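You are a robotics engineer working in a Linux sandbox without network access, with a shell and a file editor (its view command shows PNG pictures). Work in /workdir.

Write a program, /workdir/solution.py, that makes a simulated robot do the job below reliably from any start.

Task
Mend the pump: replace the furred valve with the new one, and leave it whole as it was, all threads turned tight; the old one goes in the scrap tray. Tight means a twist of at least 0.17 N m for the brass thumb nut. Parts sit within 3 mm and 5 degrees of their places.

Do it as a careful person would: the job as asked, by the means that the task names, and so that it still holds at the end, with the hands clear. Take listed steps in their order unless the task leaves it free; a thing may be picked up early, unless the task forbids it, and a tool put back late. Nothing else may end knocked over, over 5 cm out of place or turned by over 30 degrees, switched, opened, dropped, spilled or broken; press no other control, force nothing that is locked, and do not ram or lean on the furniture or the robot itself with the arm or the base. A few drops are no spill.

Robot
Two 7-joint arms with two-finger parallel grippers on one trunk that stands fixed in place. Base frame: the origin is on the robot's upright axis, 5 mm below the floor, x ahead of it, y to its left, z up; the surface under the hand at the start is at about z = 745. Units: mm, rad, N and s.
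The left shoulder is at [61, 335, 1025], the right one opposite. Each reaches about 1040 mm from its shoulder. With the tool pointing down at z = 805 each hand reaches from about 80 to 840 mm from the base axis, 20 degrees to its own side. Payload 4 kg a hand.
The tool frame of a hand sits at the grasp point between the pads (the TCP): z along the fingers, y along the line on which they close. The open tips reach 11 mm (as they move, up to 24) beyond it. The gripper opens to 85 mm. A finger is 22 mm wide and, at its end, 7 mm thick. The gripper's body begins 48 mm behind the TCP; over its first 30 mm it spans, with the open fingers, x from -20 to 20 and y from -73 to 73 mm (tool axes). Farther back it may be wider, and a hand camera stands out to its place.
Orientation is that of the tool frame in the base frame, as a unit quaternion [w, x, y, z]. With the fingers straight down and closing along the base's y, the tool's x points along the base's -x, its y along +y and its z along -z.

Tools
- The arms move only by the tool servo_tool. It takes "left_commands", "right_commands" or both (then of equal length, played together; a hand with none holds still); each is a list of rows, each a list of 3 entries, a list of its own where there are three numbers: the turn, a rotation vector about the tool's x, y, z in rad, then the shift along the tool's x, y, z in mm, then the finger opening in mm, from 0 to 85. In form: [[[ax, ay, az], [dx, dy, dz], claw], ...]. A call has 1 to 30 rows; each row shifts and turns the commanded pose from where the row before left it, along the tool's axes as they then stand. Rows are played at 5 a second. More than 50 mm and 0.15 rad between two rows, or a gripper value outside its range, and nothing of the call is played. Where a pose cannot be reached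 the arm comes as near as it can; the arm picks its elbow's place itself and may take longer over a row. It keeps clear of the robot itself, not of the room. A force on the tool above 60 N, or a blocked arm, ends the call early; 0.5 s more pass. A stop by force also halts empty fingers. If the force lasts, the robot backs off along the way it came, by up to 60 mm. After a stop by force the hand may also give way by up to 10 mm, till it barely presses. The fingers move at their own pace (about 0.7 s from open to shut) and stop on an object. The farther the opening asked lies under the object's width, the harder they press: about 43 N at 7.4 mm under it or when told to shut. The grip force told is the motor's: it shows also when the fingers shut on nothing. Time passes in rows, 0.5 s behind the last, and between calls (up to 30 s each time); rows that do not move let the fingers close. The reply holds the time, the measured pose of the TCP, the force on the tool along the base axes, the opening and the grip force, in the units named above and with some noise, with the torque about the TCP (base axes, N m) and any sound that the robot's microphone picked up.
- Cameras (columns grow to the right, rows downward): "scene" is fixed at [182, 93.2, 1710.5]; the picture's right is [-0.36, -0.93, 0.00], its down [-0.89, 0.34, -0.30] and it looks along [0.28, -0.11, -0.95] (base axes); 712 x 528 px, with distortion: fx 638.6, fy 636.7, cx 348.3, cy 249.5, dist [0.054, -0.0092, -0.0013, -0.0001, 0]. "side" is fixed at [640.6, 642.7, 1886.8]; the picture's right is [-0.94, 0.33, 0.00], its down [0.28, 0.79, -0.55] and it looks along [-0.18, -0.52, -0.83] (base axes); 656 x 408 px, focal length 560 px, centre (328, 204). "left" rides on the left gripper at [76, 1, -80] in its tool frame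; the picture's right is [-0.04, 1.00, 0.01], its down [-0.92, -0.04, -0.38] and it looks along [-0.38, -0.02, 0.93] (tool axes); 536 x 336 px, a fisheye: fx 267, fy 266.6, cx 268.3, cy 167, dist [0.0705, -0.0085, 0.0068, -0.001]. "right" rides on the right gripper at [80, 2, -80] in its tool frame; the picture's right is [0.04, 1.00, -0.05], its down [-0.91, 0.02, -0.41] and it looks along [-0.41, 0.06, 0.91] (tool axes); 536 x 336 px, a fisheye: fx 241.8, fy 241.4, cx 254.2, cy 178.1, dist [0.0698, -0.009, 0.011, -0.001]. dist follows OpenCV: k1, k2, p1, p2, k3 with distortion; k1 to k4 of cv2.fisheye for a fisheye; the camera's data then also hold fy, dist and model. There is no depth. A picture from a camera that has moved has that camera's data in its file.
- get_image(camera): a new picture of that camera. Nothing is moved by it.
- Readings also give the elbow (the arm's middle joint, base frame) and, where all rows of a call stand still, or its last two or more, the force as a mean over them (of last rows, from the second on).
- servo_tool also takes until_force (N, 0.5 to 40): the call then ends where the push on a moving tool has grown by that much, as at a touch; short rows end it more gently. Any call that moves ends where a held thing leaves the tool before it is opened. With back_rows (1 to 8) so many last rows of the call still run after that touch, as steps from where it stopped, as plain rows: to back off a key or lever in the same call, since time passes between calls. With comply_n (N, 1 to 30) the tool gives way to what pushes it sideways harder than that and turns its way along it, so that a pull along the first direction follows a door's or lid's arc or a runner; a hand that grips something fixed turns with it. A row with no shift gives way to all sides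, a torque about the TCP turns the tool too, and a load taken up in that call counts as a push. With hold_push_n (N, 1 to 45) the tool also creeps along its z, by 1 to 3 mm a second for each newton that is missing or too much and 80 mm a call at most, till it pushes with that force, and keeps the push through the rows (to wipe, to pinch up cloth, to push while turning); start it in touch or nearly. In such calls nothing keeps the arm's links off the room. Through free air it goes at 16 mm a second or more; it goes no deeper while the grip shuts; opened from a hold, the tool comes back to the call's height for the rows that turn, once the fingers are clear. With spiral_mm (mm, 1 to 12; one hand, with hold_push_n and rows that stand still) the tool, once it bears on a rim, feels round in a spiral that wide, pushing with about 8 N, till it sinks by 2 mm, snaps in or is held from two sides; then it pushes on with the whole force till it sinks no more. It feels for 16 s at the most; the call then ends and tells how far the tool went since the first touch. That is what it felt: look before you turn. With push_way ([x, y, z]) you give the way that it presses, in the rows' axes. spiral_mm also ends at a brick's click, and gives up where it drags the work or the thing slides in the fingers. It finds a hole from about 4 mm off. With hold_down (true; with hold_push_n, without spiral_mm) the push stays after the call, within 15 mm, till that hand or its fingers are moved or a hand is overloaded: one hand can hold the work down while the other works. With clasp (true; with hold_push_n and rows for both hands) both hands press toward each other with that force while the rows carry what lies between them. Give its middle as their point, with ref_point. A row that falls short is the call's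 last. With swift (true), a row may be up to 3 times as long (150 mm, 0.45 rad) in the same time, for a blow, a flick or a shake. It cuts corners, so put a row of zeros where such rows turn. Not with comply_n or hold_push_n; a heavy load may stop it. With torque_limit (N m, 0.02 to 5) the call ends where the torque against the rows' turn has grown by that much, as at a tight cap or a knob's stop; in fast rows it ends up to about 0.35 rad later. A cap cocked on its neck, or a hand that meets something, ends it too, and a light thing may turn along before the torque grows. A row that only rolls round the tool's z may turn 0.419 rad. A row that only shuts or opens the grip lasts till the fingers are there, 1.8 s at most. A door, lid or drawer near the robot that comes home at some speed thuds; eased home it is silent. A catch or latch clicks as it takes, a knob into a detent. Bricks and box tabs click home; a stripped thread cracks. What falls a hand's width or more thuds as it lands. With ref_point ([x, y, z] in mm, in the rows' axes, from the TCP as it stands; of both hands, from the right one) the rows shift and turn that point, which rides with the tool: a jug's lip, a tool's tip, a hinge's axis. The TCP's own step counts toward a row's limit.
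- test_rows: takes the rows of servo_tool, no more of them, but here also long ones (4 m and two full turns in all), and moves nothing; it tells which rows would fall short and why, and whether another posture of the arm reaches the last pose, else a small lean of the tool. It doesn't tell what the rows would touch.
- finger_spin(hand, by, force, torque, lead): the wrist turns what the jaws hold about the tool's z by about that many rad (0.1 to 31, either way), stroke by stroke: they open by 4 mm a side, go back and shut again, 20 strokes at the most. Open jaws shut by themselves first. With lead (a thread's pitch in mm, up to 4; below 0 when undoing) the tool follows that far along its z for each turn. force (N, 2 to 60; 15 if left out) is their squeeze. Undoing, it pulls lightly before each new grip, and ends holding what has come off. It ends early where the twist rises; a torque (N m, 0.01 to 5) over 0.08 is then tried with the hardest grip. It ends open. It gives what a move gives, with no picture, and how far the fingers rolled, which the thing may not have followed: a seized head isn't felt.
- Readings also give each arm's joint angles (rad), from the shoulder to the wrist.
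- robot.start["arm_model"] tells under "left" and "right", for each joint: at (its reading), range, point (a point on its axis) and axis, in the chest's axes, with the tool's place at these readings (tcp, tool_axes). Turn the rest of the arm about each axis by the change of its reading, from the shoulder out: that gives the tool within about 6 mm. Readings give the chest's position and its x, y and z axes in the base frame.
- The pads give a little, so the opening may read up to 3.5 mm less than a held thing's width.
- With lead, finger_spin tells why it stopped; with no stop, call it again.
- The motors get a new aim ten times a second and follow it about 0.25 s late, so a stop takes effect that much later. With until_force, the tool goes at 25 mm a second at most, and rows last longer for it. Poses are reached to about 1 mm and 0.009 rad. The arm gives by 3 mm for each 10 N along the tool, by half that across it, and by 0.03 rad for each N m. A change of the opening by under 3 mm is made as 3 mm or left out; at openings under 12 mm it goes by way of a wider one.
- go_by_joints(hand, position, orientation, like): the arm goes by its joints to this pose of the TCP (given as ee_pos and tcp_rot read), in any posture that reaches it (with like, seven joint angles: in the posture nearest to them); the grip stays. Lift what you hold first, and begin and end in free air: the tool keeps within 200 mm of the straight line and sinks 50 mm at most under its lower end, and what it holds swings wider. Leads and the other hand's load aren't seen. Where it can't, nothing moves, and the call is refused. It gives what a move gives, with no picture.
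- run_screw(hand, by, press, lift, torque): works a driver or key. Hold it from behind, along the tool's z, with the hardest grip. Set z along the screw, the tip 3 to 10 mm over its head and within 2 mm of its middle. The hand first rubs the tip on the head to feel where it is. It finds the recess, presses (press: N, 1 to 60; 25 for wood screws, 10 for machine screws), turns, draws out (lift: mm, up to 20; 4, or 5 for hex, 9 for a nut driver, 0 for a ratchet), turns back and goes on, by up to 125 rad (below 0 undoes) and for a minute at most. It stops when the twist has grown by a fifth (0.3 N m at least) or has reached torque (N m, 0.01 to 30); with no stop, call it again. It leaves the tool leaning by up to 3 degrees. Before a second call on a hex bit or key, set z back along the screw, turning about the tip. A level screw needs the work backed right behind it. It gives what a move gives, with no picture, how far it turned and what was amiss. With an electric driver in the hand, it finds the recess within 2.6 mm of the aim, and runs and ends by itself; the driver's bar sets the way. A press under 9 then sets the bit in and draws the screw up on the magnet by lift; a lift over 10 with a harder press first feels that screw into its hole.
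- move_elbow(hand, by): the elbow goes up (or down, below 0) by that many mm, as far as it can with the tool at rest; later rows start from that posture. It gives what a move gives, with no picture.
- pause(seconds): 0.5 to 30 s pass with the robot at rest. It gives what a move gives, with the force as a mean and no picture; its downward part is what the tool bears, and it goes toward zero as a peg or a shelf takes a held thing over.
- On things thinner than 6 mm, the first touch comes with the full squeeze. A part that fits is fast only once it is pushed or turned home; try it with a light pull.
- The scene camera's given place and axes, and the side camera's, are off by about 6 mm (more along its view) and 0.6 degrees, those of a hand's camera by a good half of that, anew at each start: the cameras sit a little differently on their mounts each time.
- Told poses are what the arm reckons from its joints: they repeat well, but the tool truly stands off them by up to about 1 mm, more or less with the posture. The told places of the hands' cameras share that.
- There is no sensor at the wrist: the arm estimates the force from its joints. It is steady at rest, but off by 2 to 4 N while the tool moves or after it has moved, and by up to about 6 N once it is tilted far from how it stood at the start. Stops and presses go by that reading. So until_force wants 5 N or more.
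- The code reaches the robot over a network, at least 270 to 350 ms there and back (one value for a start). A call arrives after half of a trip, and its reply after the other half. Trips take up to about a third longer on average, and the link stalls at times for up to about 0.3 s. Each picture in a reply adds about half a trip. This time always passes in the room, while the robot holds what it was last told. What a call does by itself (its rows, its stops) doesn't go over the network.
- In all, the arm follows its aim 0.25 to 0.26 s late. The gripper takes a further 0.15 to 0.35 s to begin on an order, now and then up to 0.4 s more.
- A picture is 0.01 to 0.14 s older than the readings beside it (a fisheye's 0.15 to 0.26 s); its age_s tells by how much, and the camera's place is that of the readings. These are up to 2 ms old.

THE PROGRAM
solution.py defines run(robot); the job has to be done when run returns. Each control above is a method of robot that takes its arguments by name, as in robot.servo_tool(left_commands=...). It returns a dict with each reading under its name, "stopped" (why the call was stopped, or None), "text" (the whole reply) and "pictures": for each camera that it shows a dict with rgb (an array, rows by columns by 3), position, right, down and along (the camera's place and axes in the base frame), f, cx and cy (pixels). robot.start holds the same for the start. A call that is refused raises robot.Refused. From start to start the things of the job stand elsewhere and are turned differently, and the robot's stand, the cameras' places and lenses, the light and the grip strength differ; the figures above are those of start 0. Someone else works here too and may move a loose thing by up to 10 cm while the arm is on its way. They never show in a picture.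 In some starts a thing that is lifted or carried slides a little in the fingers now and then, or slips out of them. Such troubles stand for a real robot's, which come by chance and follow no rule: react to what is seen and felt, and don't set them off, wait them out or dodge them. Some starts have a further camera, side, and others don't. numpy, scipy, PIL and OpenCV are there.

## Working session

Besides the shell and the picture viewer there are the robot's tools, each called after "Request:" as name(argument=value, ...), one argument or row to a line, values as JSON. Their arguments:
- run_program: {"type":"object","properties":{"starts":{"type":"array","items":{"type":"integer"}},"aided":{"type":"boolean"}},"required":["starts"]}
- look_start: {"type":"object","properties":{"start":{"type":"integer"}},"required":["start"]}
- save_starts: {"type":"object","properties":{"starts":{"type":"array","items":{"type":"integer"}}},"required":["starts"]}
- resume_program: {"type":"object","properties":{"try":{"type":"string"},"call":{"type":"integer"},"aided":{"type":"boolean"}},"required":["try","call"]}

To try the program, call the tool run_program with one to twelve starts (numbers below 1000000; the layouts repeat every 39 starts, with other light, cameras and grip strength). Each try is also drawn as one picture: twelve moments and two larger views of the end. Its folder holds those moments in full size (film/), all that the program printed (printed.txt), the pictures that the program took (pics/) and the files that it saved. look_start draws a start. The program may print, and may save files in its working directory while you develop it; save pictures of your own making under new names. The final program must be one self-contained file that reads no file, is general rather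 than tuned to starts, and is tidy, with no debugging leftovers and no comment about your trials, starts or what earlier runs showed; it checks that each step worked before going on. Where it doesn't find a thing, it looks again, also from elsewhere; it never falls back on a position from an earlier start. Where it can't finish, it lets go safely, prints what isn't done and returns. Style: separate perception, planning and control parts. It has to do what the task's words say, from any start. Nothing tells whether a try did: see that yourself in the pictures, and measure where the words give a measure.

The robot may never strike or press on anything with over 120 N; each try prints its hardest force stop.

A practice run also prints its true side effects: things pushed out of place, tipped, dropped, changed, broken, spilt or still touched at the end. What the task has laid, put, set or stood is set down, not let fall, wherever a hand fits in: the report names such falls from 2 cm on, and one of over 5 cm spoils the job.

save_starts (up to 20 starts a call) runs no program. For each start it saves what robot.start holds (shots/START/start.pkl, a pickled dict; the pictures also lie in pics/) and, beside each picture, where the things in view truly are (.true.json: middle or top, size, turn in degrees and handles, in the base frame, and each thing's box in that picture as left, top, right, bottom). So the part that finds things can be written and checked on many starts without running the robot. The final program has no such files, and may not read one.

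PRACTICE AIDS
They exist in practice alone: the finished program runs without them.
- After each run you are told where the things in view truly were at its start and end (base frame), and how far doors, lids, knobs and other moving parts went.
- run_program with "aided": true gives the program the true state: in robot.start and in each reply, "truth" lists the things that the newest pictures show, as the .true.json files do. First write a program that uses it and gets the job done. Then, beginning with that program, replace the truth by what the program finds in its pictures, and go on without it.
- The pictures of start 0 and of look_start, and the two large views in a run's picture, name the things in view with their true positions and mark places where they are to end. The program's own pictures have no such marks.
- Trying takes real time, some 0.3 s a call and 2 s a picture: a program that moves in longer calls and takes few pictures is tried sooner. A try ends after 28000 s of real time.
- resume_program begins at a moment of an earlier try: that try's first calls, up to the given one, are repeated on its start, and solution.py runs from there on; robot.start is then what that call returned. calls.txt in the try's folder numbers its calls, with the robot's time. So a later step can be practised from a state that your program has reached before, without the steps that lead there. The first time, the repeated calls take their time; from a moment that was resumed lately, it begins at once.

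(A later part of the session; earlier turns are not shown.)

```bash
cd /workdir && ls && wc -l src/* && cat src/c_planning.py
```

```text
dev
log.txt
old
pics
runs
shots
solution.py
src
start0
  142 src/a_head.py
  412 src/b_perception.py
  232 src/c_planning.py
 1039 src/d_control.py
 1825 total
# ---------------------------------------------------------------------------
# Planning
# ---------------------------------------------------------------------------

TIP_LENGTH = 24.0           # from the TCP to the ends of nearly shut fingers
FINGER_WIDTH = 22.0
WRIST_LENGTH = 333.5        # from the finger ends to the wrist joint
UPPER_ARM, FOREARM = 420.8, 314.5
ARM_LENGTH = 731.0          # from the shoulder to the wrist joint, just short of straight
ARM_FOLDED = 270.0
WRIST_BEND = 1.9            # just short of its stop
YAW_RANGE = 2.75            # either side of the wrist's middle position
POINTING_DOWN = np.diag([-1.0, 1.0, -1.0])
GRIP_PLAY = 10.0            # how much wider than a part the fingers open
GRIP_TILTS = (0.0, 0.2, 0.35, 0.5)      # tilted further, the camera would meet the bench
ROLLED_TILT = -0.7          # of a hand that has rolled a part over
CLUTTER_HEIGHT = 95.0       # of what may stand where the bench is not known to be bare


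@dataclass
class Pump:
    """The pump as one arm has measured it."""
    foot: np.ndarray
    yaw: float
    scale: float
    studs: np.ndarray

    def level(self, height):
        return self.foot[2] + self.scale * height

    def on_axis(self, height):
        return at_height(self.foot, self.level(height))

    def on_stud(self, index, height):
        return at_height(self.studs[index], self.level(height))

    def columns(self, closed):
        """Upright cylinders (x, y, radius, bottom, top) that enclose the pump."""
        top = PLATE_HEIGHT + NUT.height + 3 if closed else STUD_HEIGHT
        columns = [(self.foot, BODY_RADIUS, 0, PLATE_HEIGHT if closed else BODY_HEIGHT)]
        columns += [(stud, LUG_RADIUS, 70, top) for stud in self.studs]
        if closed:
            barbs = self.foot + (BARB_REACH - 10) * heading(self.yaw + np.radians([90, -90]))
            columns += [(barb, 12, BODY_HEIGHT, PLATE_HEIGHT) for barb in barbs]
            columns += [(self.foot, HEAD.grip_width / 2, 0, KNOB_HEIGHT)]
        return [(*place[:2], self.scale * radius, self.level(low), self.level(high))
                for place, radius, low, high in columns]


@dataclass(eq=False)
class Part:
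    shape: Shape
    pose: Pose                          # where it was last known to be
    fitted: bool = True                 # whether it sits in the pump
    fallen: bool = False                # whether it lies as it fell
    spot: Optional[np.ndarray] = None   # its place on the bench
    flips: int = 0                      # goes that are left for getting it the right way up

    def note_fall(self, place):
        self.pose, self.fitted, self.fallen, self.flips = Pose(place, 0.0), False, True, 5

    def columns(self, foot):
        x, y, z = foot
        return [(x, y, self.shape.radius, z, z + self.shape.face),
                (x, y, self.shape.grip_width / 2, z, z + self.shape.height)]


def tray_columns(pose):
    """Upright cylinders along the rim of the tray."""
    ways = heading(around(48))
    rim = ways / abs(ways).max(1, keepdims=True) * [*np.flip(TRAY_SIZE) / 2, 0]
    return [(x, y, 3, z, z + TRAY_HEIGHT)
            for x, y, z in pose.foot + rim @ rotation(pose.yaw * UP).T]


def hand_axes(yaw, tilt):
    return rotation(yaw * UP) @ rotation([0, -tilt, 0]) @ POINTING_DOWN


class Reach:
    """What one arm can get at, and how its hand has to stand there."""

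    def __init__(self, side):
        self.sign = 1 if side == 'left' else -1
        self.shoulder = np.array([60.0, 330.0 * self.sign, 1025.0])
        self.rest = np.array([430.0, 580.0 * self.sign, 1040.0])

    def span(self, tips):
        return np.linalg.norm(tips + WRIST_LENGTH * UP - self.shoulder, axis=-1)

    def shortfall(self, tips):
        """By how much the upright hand fails to reach these places."""
        span = self.span(tips)
        return np.maximum(0, np.maximum(span - ARM_LENGTH, ARM_FOLDED - span))

    def middle_yaw(self, tip):
        return bearing(tip - self.shoulder) + self.sign * math.pi

    def nearest_yaw(self, tip, yaw):
        """The yaw in the wrist's range that faces most nearly the given way."""
        middle = self.middle_yaw(tip)
        return middle + np.clip(wrap(yaw - middle), -YAW_RANGE, YAW_RANGE)

    def lean(self, tip, pointing):
        """The turn by which a hand that points this way has to lean over to get so far."""
        way = tip - self.shoulder
        length = np.linalg.norm(way)
        cosine = (length ** 2 + WRIST_LENGTH ** 2 - ARM_LENGTH ** 2) / (2 * length * WRIST_LENGTH)
        angle = math.acos(pointing @ way / length) - math.acos(np.clip(cosine, -1, 1))
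        pivot = np.cross(pointing, way)
        return max(0.0, angle) * pivot / np.linalg.norm(pivot)

    def axes(self, tip, yaw, tilt):
        axes = hand_axes(yaw, tilt)
        return rotation(self.lean(tip, axes[:, 2])) @ axes

    def wrist_bend(self, tip, pointing):
        """The angle between forearm and hand, with the elbow up."""
        way = tip - WRIST_LENGTH * pointing - self.shoulder
        span = np.clip(np.linalg.norm(way), ARM_FOLDED, ARM_LENGTH)
        droop = math.acos((span ** 2 + FOREARM ** 2 - UPPER_ARM ** 2) / (2 * span * FOREARM))
        slope = math.asin(way[2] / np.linalg.norm(way)) - droop
        forearm = math.cos(slope) * heading(bearing(way)) + math.sin(slope) * UP
        return math.acos(np.clip(forearm @ pointing, -1, 1))

    def strain(self, tip, yaw, tilt):
        """High where wrist or elbow are near their stops, or the forearm comes down too low."""
        twist, pointing = abs(yaw - self.middle_yaw(tip)), hand_axes(yaw, tilt)[:, 2]
        excess = (twist - YAW_RANGE,
                  self.wrist_bend(tip + 1.2 * KNOB_HEIGHT * UP, pointing) - WRIST_BEND,
                  1 - np.linalg.norm(tip - WRIST_LENGTH * pointing - self.shoulder) / ARM_FOLDED,
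                  pointing @ heading(bearing(tip - self.shoulder)) - 0.5)
        return (twist + 1000 * np.maximum(0, excess).sum()
                + 300 * np.linalg.norm(self.lean(tip, pointing)))

    def least_turn(self, tip, yaw, symmetry, start):
        """Of the yaws that are like this one, the nearest to `start` in the wrist's range."""
        middle = self.middle_yaw(tip)
        spare = max(0.0, YAW_RANGE - symmetry / 2)
        start = np.clip(start, middle - spare, middle + spare)
        return start + wrap(yaw - start, symmetry)


def hand_spheres(tip, axes, opening):
    """Middles and radii of spheres that enclose fingers, wrist and camera."""
    half = opening / 2
    fingers = ((half + 2, 10, 9), (half + 5, 30, 12), (half + 16, 55, 18), (40, 85, 22))
    wrist = [(0, 0, -125, 42), (0, 0, -170, 46), (0, 0, -240, 60)]
    camera = [(80, 0, -112, 25), (75, 0, -185, 45)]
    spheres = np.array(wrist + camera + [(0, side * y, -back, radius)
                                         for side in (1, -1) for y, back, radius in fingers])
    return tip + spheres[:, :3] @ axes.T, spheres[:, 3]


def grip_point(shape, foot, tilt):
    """Where the tip goes to grip a part. The corners of tilted fingers need more height."""
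    return foot + (shape.grip_height + FINGER_WIDTH / 2 * abs(math.sin(tilt))) * UP


def marks_hidden(shape, turn):
    """How badly a part that is held at this turn against the hand hides its marks."""
    facing = -shape.marks @ heading(-turn) / (np.linalg.norm(shape.marks[0]) + 1e-9)
    return 1 - np.sort(facing)[-2:][0]


class Surroundings:
    """What a hand or a part has to keep clear of."""

    def __init__(self, bench, columns):
        self.bench, self.columns = bench, np.array(columns)

    def stance_cost(self, reach, shape, foot, yaw, tilt):
        """High where the hand comes near a thing, hangs over unknown ground or is strained."""
        tip = grip_point(shape, foot, tilt)
        middles, radii = hand_spheres(tip, reach.axes(tip, yaw, tilt), shape.grip_width + GRIP_PLAY)
        across = apart(middles[:, None], self.columns) - self.columns[:, 2]
        z = middles[:, 2:]
        upward = np.maximum(self.columns[:, 3] - z, z - self.columns[:, 4])
        clearance = (np.hypot(np.maximum(across, 0), np.maximum(upward, 0)) - radii[:, None]).min()
        overhang = np.maximum(0, radii - self.bench.value(self.bench.room, middles))
        depth = np.maximum(0, self.bench.centre[2] + CLUTTER_HEIGHT + radii - middles[:, 2])
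        in_clutter = np.minimum(overhang, depth) * (across.min(1) > 50)
        return (4 * max(0, 20 - clearance) + 30 * max(0, 5 - clearance) + 0.2 * overhang.max()
                + 8 * abs(tilt) * in_clutter.max() + reach.strain(tip, yaw, tilt))

    def stance_to_grip(self, reach, part, dislike):
        """The best yaw and tilt for gripping a loose part; `dislike` rates a yaw besides."""
        shape, pose = part.shape, part.pose
        middle = reach.middle_yaw(pose.foot)

        def cost(stance):
            yaw, tilt = stance
            return (self.stance_cost(reach, shape, pose.foot, yaw, tilt) + dislike(yaw)
                    + 30 * marks_hidden(shape, pose.yaw - yaw) + 100 * (tilt > 0) + 100 * tilt)

        yaws = middle + wrap(pose.yaw + around(12) - middle)
        return min(((yaw, tilt) for yaw in yaws for tilt in GRIP_TILTS), key=cost)

    def stance_to_roll_over(self, reach, part, yaws):
        """The best of these yaws for gripping a part, with as much tilt as there is room for."""
        middle = reach.middle_yaw(part.pose.foot)

        def cost(stance):
            yaw, tilt = stance
            return self.stance_cost(reach, part.shape, part.pose.foot, yaw, tilt) - 150 * tilt

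        yaws = middle + wrap(yaws - middle)
        return min(((yaw, tilt) for yaw in yaws for tilt in GRIP_TILTS), key=cost)

    def yaw_to_set_down(self, reach, shape, foot, tilt, start):
        """The best yaw for setting a part down, for a hand that now has the yaw `start`."""
        middle = reach.middle_yaw(foot)
        return min(middle + wrap(start + around(36) - middle), key=lambda yaw:
                   self.stance_cost(reach, shape, foot, yaw, tilt) + 15 * abs(yaw - start))

    def parking_spot(self, radius, source, reaches):
        """Bare bench for a thing of this radius: roomy, off the edge, and near its source."""
        points, room = self.bench.points, self.bench.room
        for column in self.columns:
            room = np.minimum(room, apart(points, column) - column[2])
        spare = room - max(radius, 30)
        cost = 2 * np.maximum(0, 25 - spare) + 50 * np.maximum(0, 3 - spare)
        cost += 0.25 * apart(points, source) - 200 * self.bench.blur(self.bench.outline, 90)
        for reach, weight in zip(reaches, (10, 1)):
            low, high = (reach.shortfall(points + share * KNOB_HEIGHT * UP) for share in (0.7, 1.3))
            cost += weight * (low + 0.05 * high)
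        cost[(spare < -BenchMap.MARGIN) | (apart(points, self.bench.centre) < 135)] = np.inf
        if not np.isfinite(cost.min()):
            raise Trouble('there is no free place on the bench')
        return points[np.unravel_index(np.argmin(cost), cost.shape)]
```

```bash
cd /workdir && sed -n 1,520p src/d_control.py
```

```text
# ---------------------------------------------------------------------------
# Control: one hand
# ---------------------------------------------------------------------------

SHUT, OPEN = 0.0, 85.0
TOUCH_FORCE = 5.0
ARM_GIVE = 1.2              # mm for each N, at the most
ROW_SHIFT, ROW_TURN, ROW_ROLL, CALL_ROWS = 48.0, 0.145, 0.41, 30    # what servo_tool takes


@dataclass
class Leg:
    """One straight piece of a hand's way. What is left out stays as it is."""
    to: Optional[np.ndarray] = None
    rise: float = 0.0
    yaw: Optional[float] = None
    tilt: Optional[float] = None
    opening: Optional[float] = None
    pace: float = 35.0      # mm a row
    roll: float = 0.125     # rad a row


@dataclass
class Hold:
    """How a part sits in the fingers."""
    part: Part
    height: float           # of the tip over the part's foot
    turn: float             # of the part against the hand
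    tilt: float             # that the hand needs to set the part down


class Hand:
    """Moves one hand and reads its senses."""

    def __init__(self, robot, side):
        self.robot, self.side, self.reach = robot, side, Reach(side)
        self.reply = robot.start
        self.opening = min(OPEN, self.width)
        self.mount = np.zeros(6)
        self.pump = None
        self.hold = None
        self.adopt_pose()

    def reading(self, name):
        return np.array(self.reply[f'{self.side}_{name}'], float)

    @property
    def width(self):
        return float(self.reading('gripper_width'))

    @property
    def axes(self):
        return Rotation.from_quat(np.roll(self.reading('tcp_rot'), -1)).as_matrix()

    @property
    def tip(self):
        return self.reading('ee_pos') + TIP_LENGTH * self.axes[:, 2]

    @property
    def yaw(self):
        turn = self.axes @ POINTING_DOWN
        yaw = math.atan2(turn[1, 0] - turn[0, 1], turn[0, 0] + turn[1, 1])
        rough = self.reach.middle_yaw(self.tip) - self.reach.sign * self.reading('joint angles')[6]
        return rough + wrap(yaw - rough)

    @property
    def is_folded(self):
        return self.reading('joint angles')[1] < 0

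    @property
    def travel_height(self):
        """A height of the tip at which hand and load pass over everything."""
        if self.pump is None:
            return ROUGH_BENCH[2] + KNOB_HEIGHT + 50
        return self.pump.level(KNOB_HEIGHT) + (18 if self.hold else 30)

    def look(self):
        picture = self.robot.get_image(camera=self.side)['pictures'][self.side]
        return View(picture, self.mount, (self.tip, self.axes, self.width))

    def adopt_pose(self):
        """Take the measured pose for the aim: the commanded pose, from which rows count."""
        self.aim, self.aim_axes = self.reading('ee_pos'), self.axes
        self.goal, self.goal_yaw = self.tip, self.yaw
        upright = self.reach.axes(self.goal, self.goal_yaw, 0.0)
        self.goal_tilt = -Rotation.from_matrix(upright.T @ self.axes).as_rotvec()[1]
        self.doubt = np.full(6, 2.0)    # of the aim, against that of one reading

    def rows_to(self, tip, yaw, tilt):
        """Rows that take the aim to this stance: one, if the limits allow it."""
        axes = self.reach.axes(tip, yaw, tilt)
        shift = tip - TIP_LENGTH * axes[:, 2] - self.aim
        turn = Rotation.from_matrix(self.aim_axes.T @ axes).as_rotvec()
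        count = max(np.linalg.norm(shift) / ROW_SHIFT, np.linalg.norm(turn) / ROW_TURN, 1)
        if count > 1 and np.linalg.norm(shift) < 0.5 and np.linalg.norm(turn[:2]) < 0.004:
            turn[:2] = 0
            count = abs(turn[2]) / ROW_ROLL
        count, rows = math.ceil(count), []
        for _ in range(count):
            step = np.round(shift / count @ self.aim_axes, 1)   # as the robot rounds it
            rows.append([(turn / count).tolist(), step.tolist(), self.opening])
            self.aim = self.aim + self.aim_axes @ step
            self.aim_axes = self.aim_axes @ rotation(turn / count)
        self.goal, self.goal_yaw, self.goal_tilt = tip, yaw, tilt
        return rows

    def rows_for(self, leg):
        tip, yaw, tilt = self.goal, self.goal_yaw, self.goal_tilt
        shift = (0 if leg.to is None else leg.to - tip) + leg.rise * UP
        roll = 0 if leg.yaw is None else leg.yaw - yaw
        swing = 0 if leg.tilt is None else leg.tilt - tilt
        self.opening = float(self.opening if leg.opening is None else leg.opening)
        count = math.ceil(max(np.linalg.norm(shift) / leg.pace, math.hypot(roll, swing) / leg.roll))
        if count == 0:
            return [[[0.0] * 3, [0.0] * 3, self.opening]]
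        return [row for share in np.arange(1, count + 1) / count for row in
                self.rows_to(tip + share * shift, yaw + share * roll, tilt + share * swing)]

    def play(self, legs, **stop):
        """Send the legs to the robot; tell why it stopped early, if it did."""
        rows = [row for leg in legs for row in self.rows_for(leg)]
        for first in range(0, len(rows), CALL_ROWS):
            commands = {f'{self.side}_commands': rows[first:first + CALL_ROWS]}
            self.reply = self.robot.servo_tool(**commands, **stop)
            if self.reply['stopped'] or self.has_lost_hold():
                break
        return self.reply['stopped'] or ''

    def has_lost_hold(self):
        return (self.hold is not None and self.opening == SHUT
                and self.width < 0.5 * self.hold.part.shape.grip_width)

    def move(self, *legs, bound=False, **stop):
        """Go along the legs; tell whether the stop that was asked for ended them.

        A bound hand is held off its aim by what it grips.
        """
        start = self.goal
        why = self.play(legs, **stop)
        if self.has_lost_hold():
            part, self.hold = self.hold.part, None
            self.adopt_pose()
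            if not part.fitted:
                part.note_fall(at_height(self.tip, self.pump.foot[2]))
            raise Trouble(f'the {part.shape.name} slipped out of the fingers')
        if 'asked' in why and 'until_force' in stop:
            way = (self.goal - start) / np.linalg.norm(self.goal - start)
            self.rows_to(start + way * (way @ (self.tip - start)), self.goal_yaw, self.goal_tilt)
            self.doubt[:3] += 3 * abs(way)
        elif why:
            self.adopt_pose()
            if 'asked' not in why:
                raise Trouble(why)
        elif not bound:
            self.settle()
        return bool(why)

    def settle(self):
        """Wait for a free hand to arrive, and keep the reckoning of its aim true."""
        if np.linalg.norm(self.aim - self.reading('ee_pos')) > 1.5:
            self.move(Leg(), Leg(), bound=True)
        shift = self.reading('ee_pos') - self.aim
        turn = Rotation.from_matrix(self.aim_axes.T @ self.axes).as_rotvec()
        if np.linalg.norm(shift) > 5 or np.linalg.norm(turn) > 0.15:
            self.adopt_pose()
            self.move(Leg(tilt=self.goal_tilt / 2), bound=True)     # eases the wrist off its stop
            raise Trouble(f'the {self.side} arm falls short of its aim')
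        gain = self.doubt / (self.doubt + 1)
        self.aim = self.aim + gain[:3] * shift
        self.aim_axes = self.aim_axes @ rotation(gain[3:] * turn)
        self.doubt = gain + 0.02

    def travel(self, tip, yaw=None, tilt=0.0, opening=None):
        """Go to a place: up, across above everything, and down."""
        if yaw is None:
            middle = self.reach.middle_yaw(tip)
            yaw = np.clip(self.goal_yaw, middle - YAW_RANGE, middle + YAW_RANGE)
        height = self.travel_height
        legs = [Leg(to=at_height(tip, max(tip[2], height)), yaw=yaw, tilt=tilt, opening=opening)]
        if self.goal[2] < height - 2:
            legs = [Leg(to=at_height(self.goal, height), pace=30), Leg(), *legs]
        if tip[2] < height:
            legs = [*legs, Leg(), Leg(to=tip, pace=25)]
        self.move(*legs)

    def hover(self, point, yaw=None, higher=0.0):
        """Go above a place to look at it; empty fingers open out of the picture."""
        self.travel(at_height(point, self.travel_height + higher), yaw,
                    opening=None if self.hold else OPEN)

    def approach(self, tip, pace=5.0, force=TOUCH_FORCE, near=0.0):
        """Go straight there, or till something is in the way; tell whether it was.

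        The force reading wanders, so a stop that is not `near` counts only if it comes again.
        """
        left = math.inf
        while self.move(Leg(to=tip, pace=pace), until_force=force):
            before, left = left, np.linalg.norm(tip - self.goal)
            if left < near + 0.5 or left > before - 1:
                return True
        return False

    def feel(self, expected, slack, force=TOUCH_FORCE):
        """Go down till the hand bears on something; tell by how much that is too high."""
        depth = slack + ARM_GIVE * force
        if not self.approach(at_height(self.goal, expected - depth), 1.5, force, depth + slack):
            raise Trouble('nothing was felt under the hand')
        return self.tip[2] - expected

    def touch_top(self, point, slack, yaw=None):
        """The height of what is at about this point, by the shut fingers."""
        self.travel(point + (slack + 4) * UP, yaw, opening=SHUT)
        return point[2] + self.feel(point[2], slack)

    def grip(self, part):
        """Shut the fingers; tell whether the part is between them."""
        shape, pose, opening = part.shape, part.pose, self.opening
        self.move(Leg(opening=SHUT), bound=True)
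        if abs(self.width - shape.grip_width) > 3.5:
            self.move(Leg(opening=opening))
            return False
        self.hold = Hold(part, self.tip[2] - pose.foot[2], pose.yaw - self.yaw, self.goal_tilt)
        return True

    def release(self):
        self.move(Leg(opening=min(OPEN, self.width + GRIP_PLAY)), bound=True)
        self.hold = None

    def unfold(self):
        """Bring a shoulder that is bent over backward into the posture with the longer reach."""
        joints = self.reading('joint angles').tolist()
        like = [wrap(joints[0] + math.pi), -joints[1], wrap(joints[2] + math.pi), *joints[3:]]
        try:
            self.reply = self.robot.go_by_joints(
                hand=self.side, position=self.reading('ee_pos').tolist(),
                orientation=self.reading('tcp_rot').tolist(), like=like)
        except self.robot.Refused:
            return
        self.adopt_pose()

    def rest(self):
        if np.linalg.norm(self.goal - self.reach.rest) > 5:
            self.travel(self.reach.rest)
        if self.is_folded:
            self.unfold()


# ---------------------------------------------------------------------------
# Control: the state of the work
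# ---------------------------------------------------------------------------

class Work:
    """The two hands, of which one works at a time, and what is known of the things."""

    def __init__(self, robot):
        self.robot = robot
        self.hand, self.other_hand = Hand(robot, 'left'), Hand(robot, 'right')
        self.bench = self.tray = None
        self.nuts = []
        self.head = self.old_valve = self.new_valve = None
        self.blocked = []   # columns where something unseen stood in the way

    @property
    def pump(self):
        return self.hand.pump

    def use(self, hand):
        if hand is not self.hand:
            self.hand, self.other_hand = hand, self.hand
        self.other_hand.rest()
        if hand.is_folded:
            hand.rest()
        return hand

    def hand_for(self, *places):
        """The hand that gets best at these places, the first above all; at a tie, that at work."""
        return min((self.hand, self.other_hand),
                   key=lambda hand: [round(hand.reach.shortfall(place) / 2) for place in places])

    def others(self, part):
        return [other for other in (*self.nuts, self.head, self.old_valve, self.new_valve)
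                if other is not part]

    def surroundings(self, part):
        """What is in this part's way: pump, tray, the other parts and the places kept for them."""
        columns = self.pump.columns(self.head.fitted) + tray_columns(self.tray) + self.blocked
        for other in self.others(part):
            foot = other.spot if other.fitted else other.pose.foot
            if foot is not None:
                columns += other.columns(foot)
        return Surroundings(self.bench, columns)

    def note_obstacle(self, place, radius):
        """Remember that something stopped the hand here, at its present height."""
        self.blocked.append((*place[:2], radius, self.pump.foot[2], self.hand.tip[2]))

    def parking_spot(self, part, next_hand):
        spot = self.surroundings(part).parking_spot(
            part.shape.radius, part.pose.foot, (next_hand.reach, self.hand.reach))
        return at_height(spot, self.pump.foot[2])

    def is_open(self, place):
        """Whether the place is on the open part of the bench, where a hand may hover."""
        return (self.bench.value(self.bench.outline, place)[0] > 0
                or apart([self.pump.foot, self.tray.foot], place).min() < 80)

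    def is_perched(self, part):
        """Whether a part has fallen onto something else than the bench."""
        return part.fallen and part.pose.foot[2] > self.pump.foot[2] + 2

    def facing_pump(self, place):
        """The yaw at which the camera sees this place from the side away from the pump."""
        return self.hand.reach.nearest_yaw(place, bearing(self.pump.foot - place))


# ---------------------------------------------------------------------------
# Control: finding things
# ---------------------------------------------------------------------------

SIGHT = 260.0               # how far to the side a hand's camera makes out a part
CAMERA_OFFSET = 70.0        # the tip is about this far beyond what lies under the camera

# Stances for looking at the nuts: twist of the wrist; height over them, way back and aside.
SURVEY = ((2.6, 110, 20, 0), (1.75, 40, 0, 25), (0.9, 110, 30, 0), (0.0, 40, 25, -20),
          (-0.9, 110, 30, 0), (-1.75, 40, -15, 0), (-2.6, 50, 20, 25))


def wide_views(work):
    """Sets of views of the whole bench: at the start, with the arms aside, from the hands."""
    robot, hands = work.robot, (work.hand, work.other_hand)
    yield [View(picture) for picture in robot.start['pictures'].values()]
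    for hand in hands:
        hand.rest()
    yield [View(robot.get_image(camera=name)['pictures'][name])
           for name in robot.start['pictures'] if name not in ('left', 'right')]
    for hand in hands:
        for x in (450, 600):
            place = np.array([x, 120 * hand.reach.sign, hand.reach.rest[2]])
            work.use(hand).travel(place, hand.reach.nearest_yaw(place, 0.0), opening=OPEN)
            yield [hand.look()]


def sight_pump(work):
    """Bring a hand over the pump, trying first where most cameras agree; tell its pose."""
    for views in wide_views(work):
        sightings = [pose for view in views for pose in find_pump(view, ROUGH_BENCH, 450)]
        for foot in (pose.foot for pose in agreed(sightings, 40)):
            hand = work.use(min((work.hand, work.other_hand), key=lambda h: h.reach.span(foot)))
            for yaw in (hand.reach.nearest_yaw(foot, way) for way in around(3)):
                hand.travel(foot + 250 * UP - 20 * heading(yaw), yaw, opening=OPEN)
                for pose in find_pump(hand.look(), foot, 130):
                    return pose
    raise Trouble('no pump is in sight')


def survey(hand, tops, felt):
    """Look at the nuts from all round, to measure their tops and the hand's own camera."""
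    middle = hand.reach.middle_yaw(tops.mean(0))
    way = math.copysign(1, hand.goal_yaw - middle)
    rays = []
    for twist, height, back, aside in SURVEY:
        yaw = middle + way * twist
        hand.travel(tops.mean(0) + rotation(yaw * UP) @ [-back, aside, height], yaw, opening=OPEN)
        view = hand.look()
        for index in np.flatnonzero(view.sees(tops)):
            point = centre_mark(view, NUT_ON_STUD, tops[index], 22)
            rays += [] if point is None else [Ray(view, index, point)]
        if rays:
            hand.mount, tops = calibrate(rays, tops, felt)
    counts = np.bincount([ray.index for ray in rays], minlength=len(tops))
    if counts.min() < 3 or typical_miss(rays, tops) > 1:
        hand.mount = np.zeros(6)
        raise Trouble('the thumb nuts could not be measured')
    return rays, tops


def measure_pump(work):
    """Find the pump, and get its place by sight and its heights by touch."""
    pose = sight_pump(work)
    hand = work.hand
    tops = HEAD.marks_at(pose.foot + (BODY_HEIGHT + NUT.face) * UP, pose.yaw)
    rays, tops = survey(hand, tops, {})
    hand.mount, tops = calibrate(rays, tops, {1: hand.touch_top(tops[1], 12)})
    axis, yaw, scale = fit_lugs(tops)
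    foot = at_height(axis, tops[:, 2].min() - scale * (PLATE_HEIGHT + NUT.face))
    hand.pump = Pump(foot, yaw, scale, tops)
    knob = hand.touch_top(hand.pump.on_axis(KNOB_HEIGHT), 4)
    views = list(dict.fromkeys(ray.view for ray in rays))
    work.bench = BenchMap(foot)
    for view in views:
        work.bench.add(view)
    spot = Surroundings(work.bench, hand.pump.columns(True)).parking_spot(0, foot, [hand.reach])
    bench = hand.touch_top(spot, 6, work.facing_pump(spot))
    hand.pump = Pump(at_height(axis, bench), yaw, (knob - bench) / KNOB_HEIGHT, tops)
    if abs(hand.pump.scale - scale) > 0.03:
        raise Trouble('the size of the pump as felt is not the one seen')
    take_stock(work, views)


def take_stock(work, views):
    """List the parts, with first guesses for the places of those that lie about."""
    pump = work.pump
    nut, head, old, new = (shape.scaled(pump.scale) for shape in (NUT, HEAD, OLD_VALVE, NEW_VALVE))

    def clearest(find):
        poses = [pose for view in views for pose in find(view)]
        return max(poses, key=lambda pose: pose.score, default=Pose(pump.foot, 0.0))

    work.nuts = [Part(nut, Pose(top - nut.height * UP, 0.0)) for top in pump.studs]
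    work.head = Part(head, Pose(pump.on_axis(BODY_HEIGHT), pump.yaw))
    work.old_valve = Part(old, Pose(pump.on_axis(SEAT_HEIGHT), pump.yaw))
    work.new_valve = Part(new, clearest(lambda view: find_parts(view, new, pump.foot, 300)), False)
    work.tray = clearest(lambda view: find_tray(view, pump.foot, 250))


def show_other_hand(work):
    """Let the other arm measure the pump too, since each reckons places a little differently."""
    pump = work.pump
    hand = work.use(work.other_hand)
    hand.pump = pump
    try:
        _, tops = survey(hand, pump.studs, dict(enumerate(pump.studs[:, 2])))
        axis, yaw, _ = fit_lugs(tops)
        knob = at_height(axis, pump.level(KNOB_HEIGHT))
        higher = 0.0 if hand.reach.shortfall(knob) > 5 else hand.touch_top(knob, 4) - knob[2]
        foot = at_height(axis, pump.foot[2] + higher)
        hand.pump = Pump(foot, yaw, pump.scale, tops + higher * UP)
    except Trouble as trouble:
        print(f'The {hand.side} arm goes by the measures of the other one: {trouble}.')
    work.use(work.other_hand)


def search(work, place):
    """Views of the bench: from over the place, then round it, then round the pump."""
    work.hand.hover(place)
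    yield work.hand.look()
    ring = work.pump.foot + 220 * heading(around(6))
    for station in (place, *sorted(ring, key=lambda point: apart(point, place))):
        if not work.hand.hold:
            work.use(work.hand_for(station))
        hand = work.hand
        if work.is_open(station) and hand.reach.shortfall(station) < 40:
            middle = hand.reach.middle_yaw(station)
            for twist in math.copysign(1, hand.goal_yaw - middle) * np.linspace(2.35, -2.35, 4):
                hand.hover(station, middle + twist, higher=60)
                yield hand.look()


def locate_tray(work):
    for view in search(work, work.tray.foot):
        for pose in find_tray(view, at_height(work.tray.foot, work.pump.foot[2]), 200):
            work.tray = pose
            return
    raise Trouble('the scrap tray is not to be seen')


def unexplained(work, part, view, poses):
    """Those of the sightings that are on the bench, and not of another part."""
    for other in work.others(part):
        top = other.pose.foot + other.shape.face * UP
        if other in work.nuts or not other.fitted:
            poses = [pose for pose in poses if 0.8 * min(other.shape.radius, BODY_RADIUS)
                     < apart(view.slide(pose.foot + part.shape.face * UP, top[2]), top)]
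    return [pose for pose in poses if work.is_open(pose.foot)]


def candidates(work, part, view):
    """Sightings that may be this part, upright on the bench or the pump, the likeliest first."""
    pump = work.pump
    poses = find_parts(view, part.shape, at_height(view.position, pump.foot[2]), SIGHT)
    if part.fallen:
        perches = (PLATE_HEIGHT,) if work.head.fitted else (SEAT_HEIGHT, BODY_HEIGHT + 6)
        poses += [pose for height in (*perches, STUD_HEIGHT)
                  for pose in find_parts(view, part.shape, pump.on_axis(height), 60)
                  if apart(pose.foot, pump.foot) < 60]
    return sorted(unexplained(work, part, view, poses),
                  key=lambda pose: apart(pose.foot, part.pose.foot) - 200 * pose.score)


def toppled_pose(work, part, views):
    """Look straight down at the lumps in these views that may be the part; tell its pose."""
    sightings = []
    for view in views:
        poses = find_toppled(view, part.shape, at_height(view.position, work.pump.foot[2]), SIGHT)
        sightings += unexplained(work, part, view, poses)
    for guess in agreed(sightings, 8):
        hand = work.use(work.hand_for(guess.foot))
        yaw = work.facing_pump(guess.foot)
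        hand.hover(guess.foot + CAMERA_OFFSET * heading(yaw), yaw)
        for pose in agreed(find_toppled(hand.look(), part.shape, guess.foot, 12), 8):
            return pose
    return None


def locate(work, part):
    """Find a loose part, wherever it has got to, and measure its pose."""
    views, refuted = [], []
    for view in search(work, part.pose.foot):
        views.append(view)
        guesses = [pose for pose in candidates(work, part, view)
                   if sum(apart(pose.foot, place) < 12 for place in refuted) < 2]
        for guess in guesses[:3]:
            pose = measure(work, part.shape, guess)
            if pose and pose.foot[2] > work.pump.foot[2] - 5:
                if len(part.shape.marks) == 1:
                    pose.yaw = part.pose.yaw
                if pose.foot[2] < work.pump.foot[2] + (2.5 if part.fallen else 5):
                    pose.foot[2] = work.pump.foot[2]
                part.pose = pose
                return
            refuted.append(guess.foot)
    if part is not work.head and stand_up(work, part, views):
        raise Trouble(f'the {part.shape.name} had toppled over')
    raise Trouble(f'the {part.shape.name} is not to be seen')


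def measure(work, shape, guess, yaw=None):
    """The pose of a part near the guess, from two views, or None if they disagree."""
    hand, rays = work.hand, []
    yaw = work.facing_pump(guess.foot) if yaw is None else yaw
```

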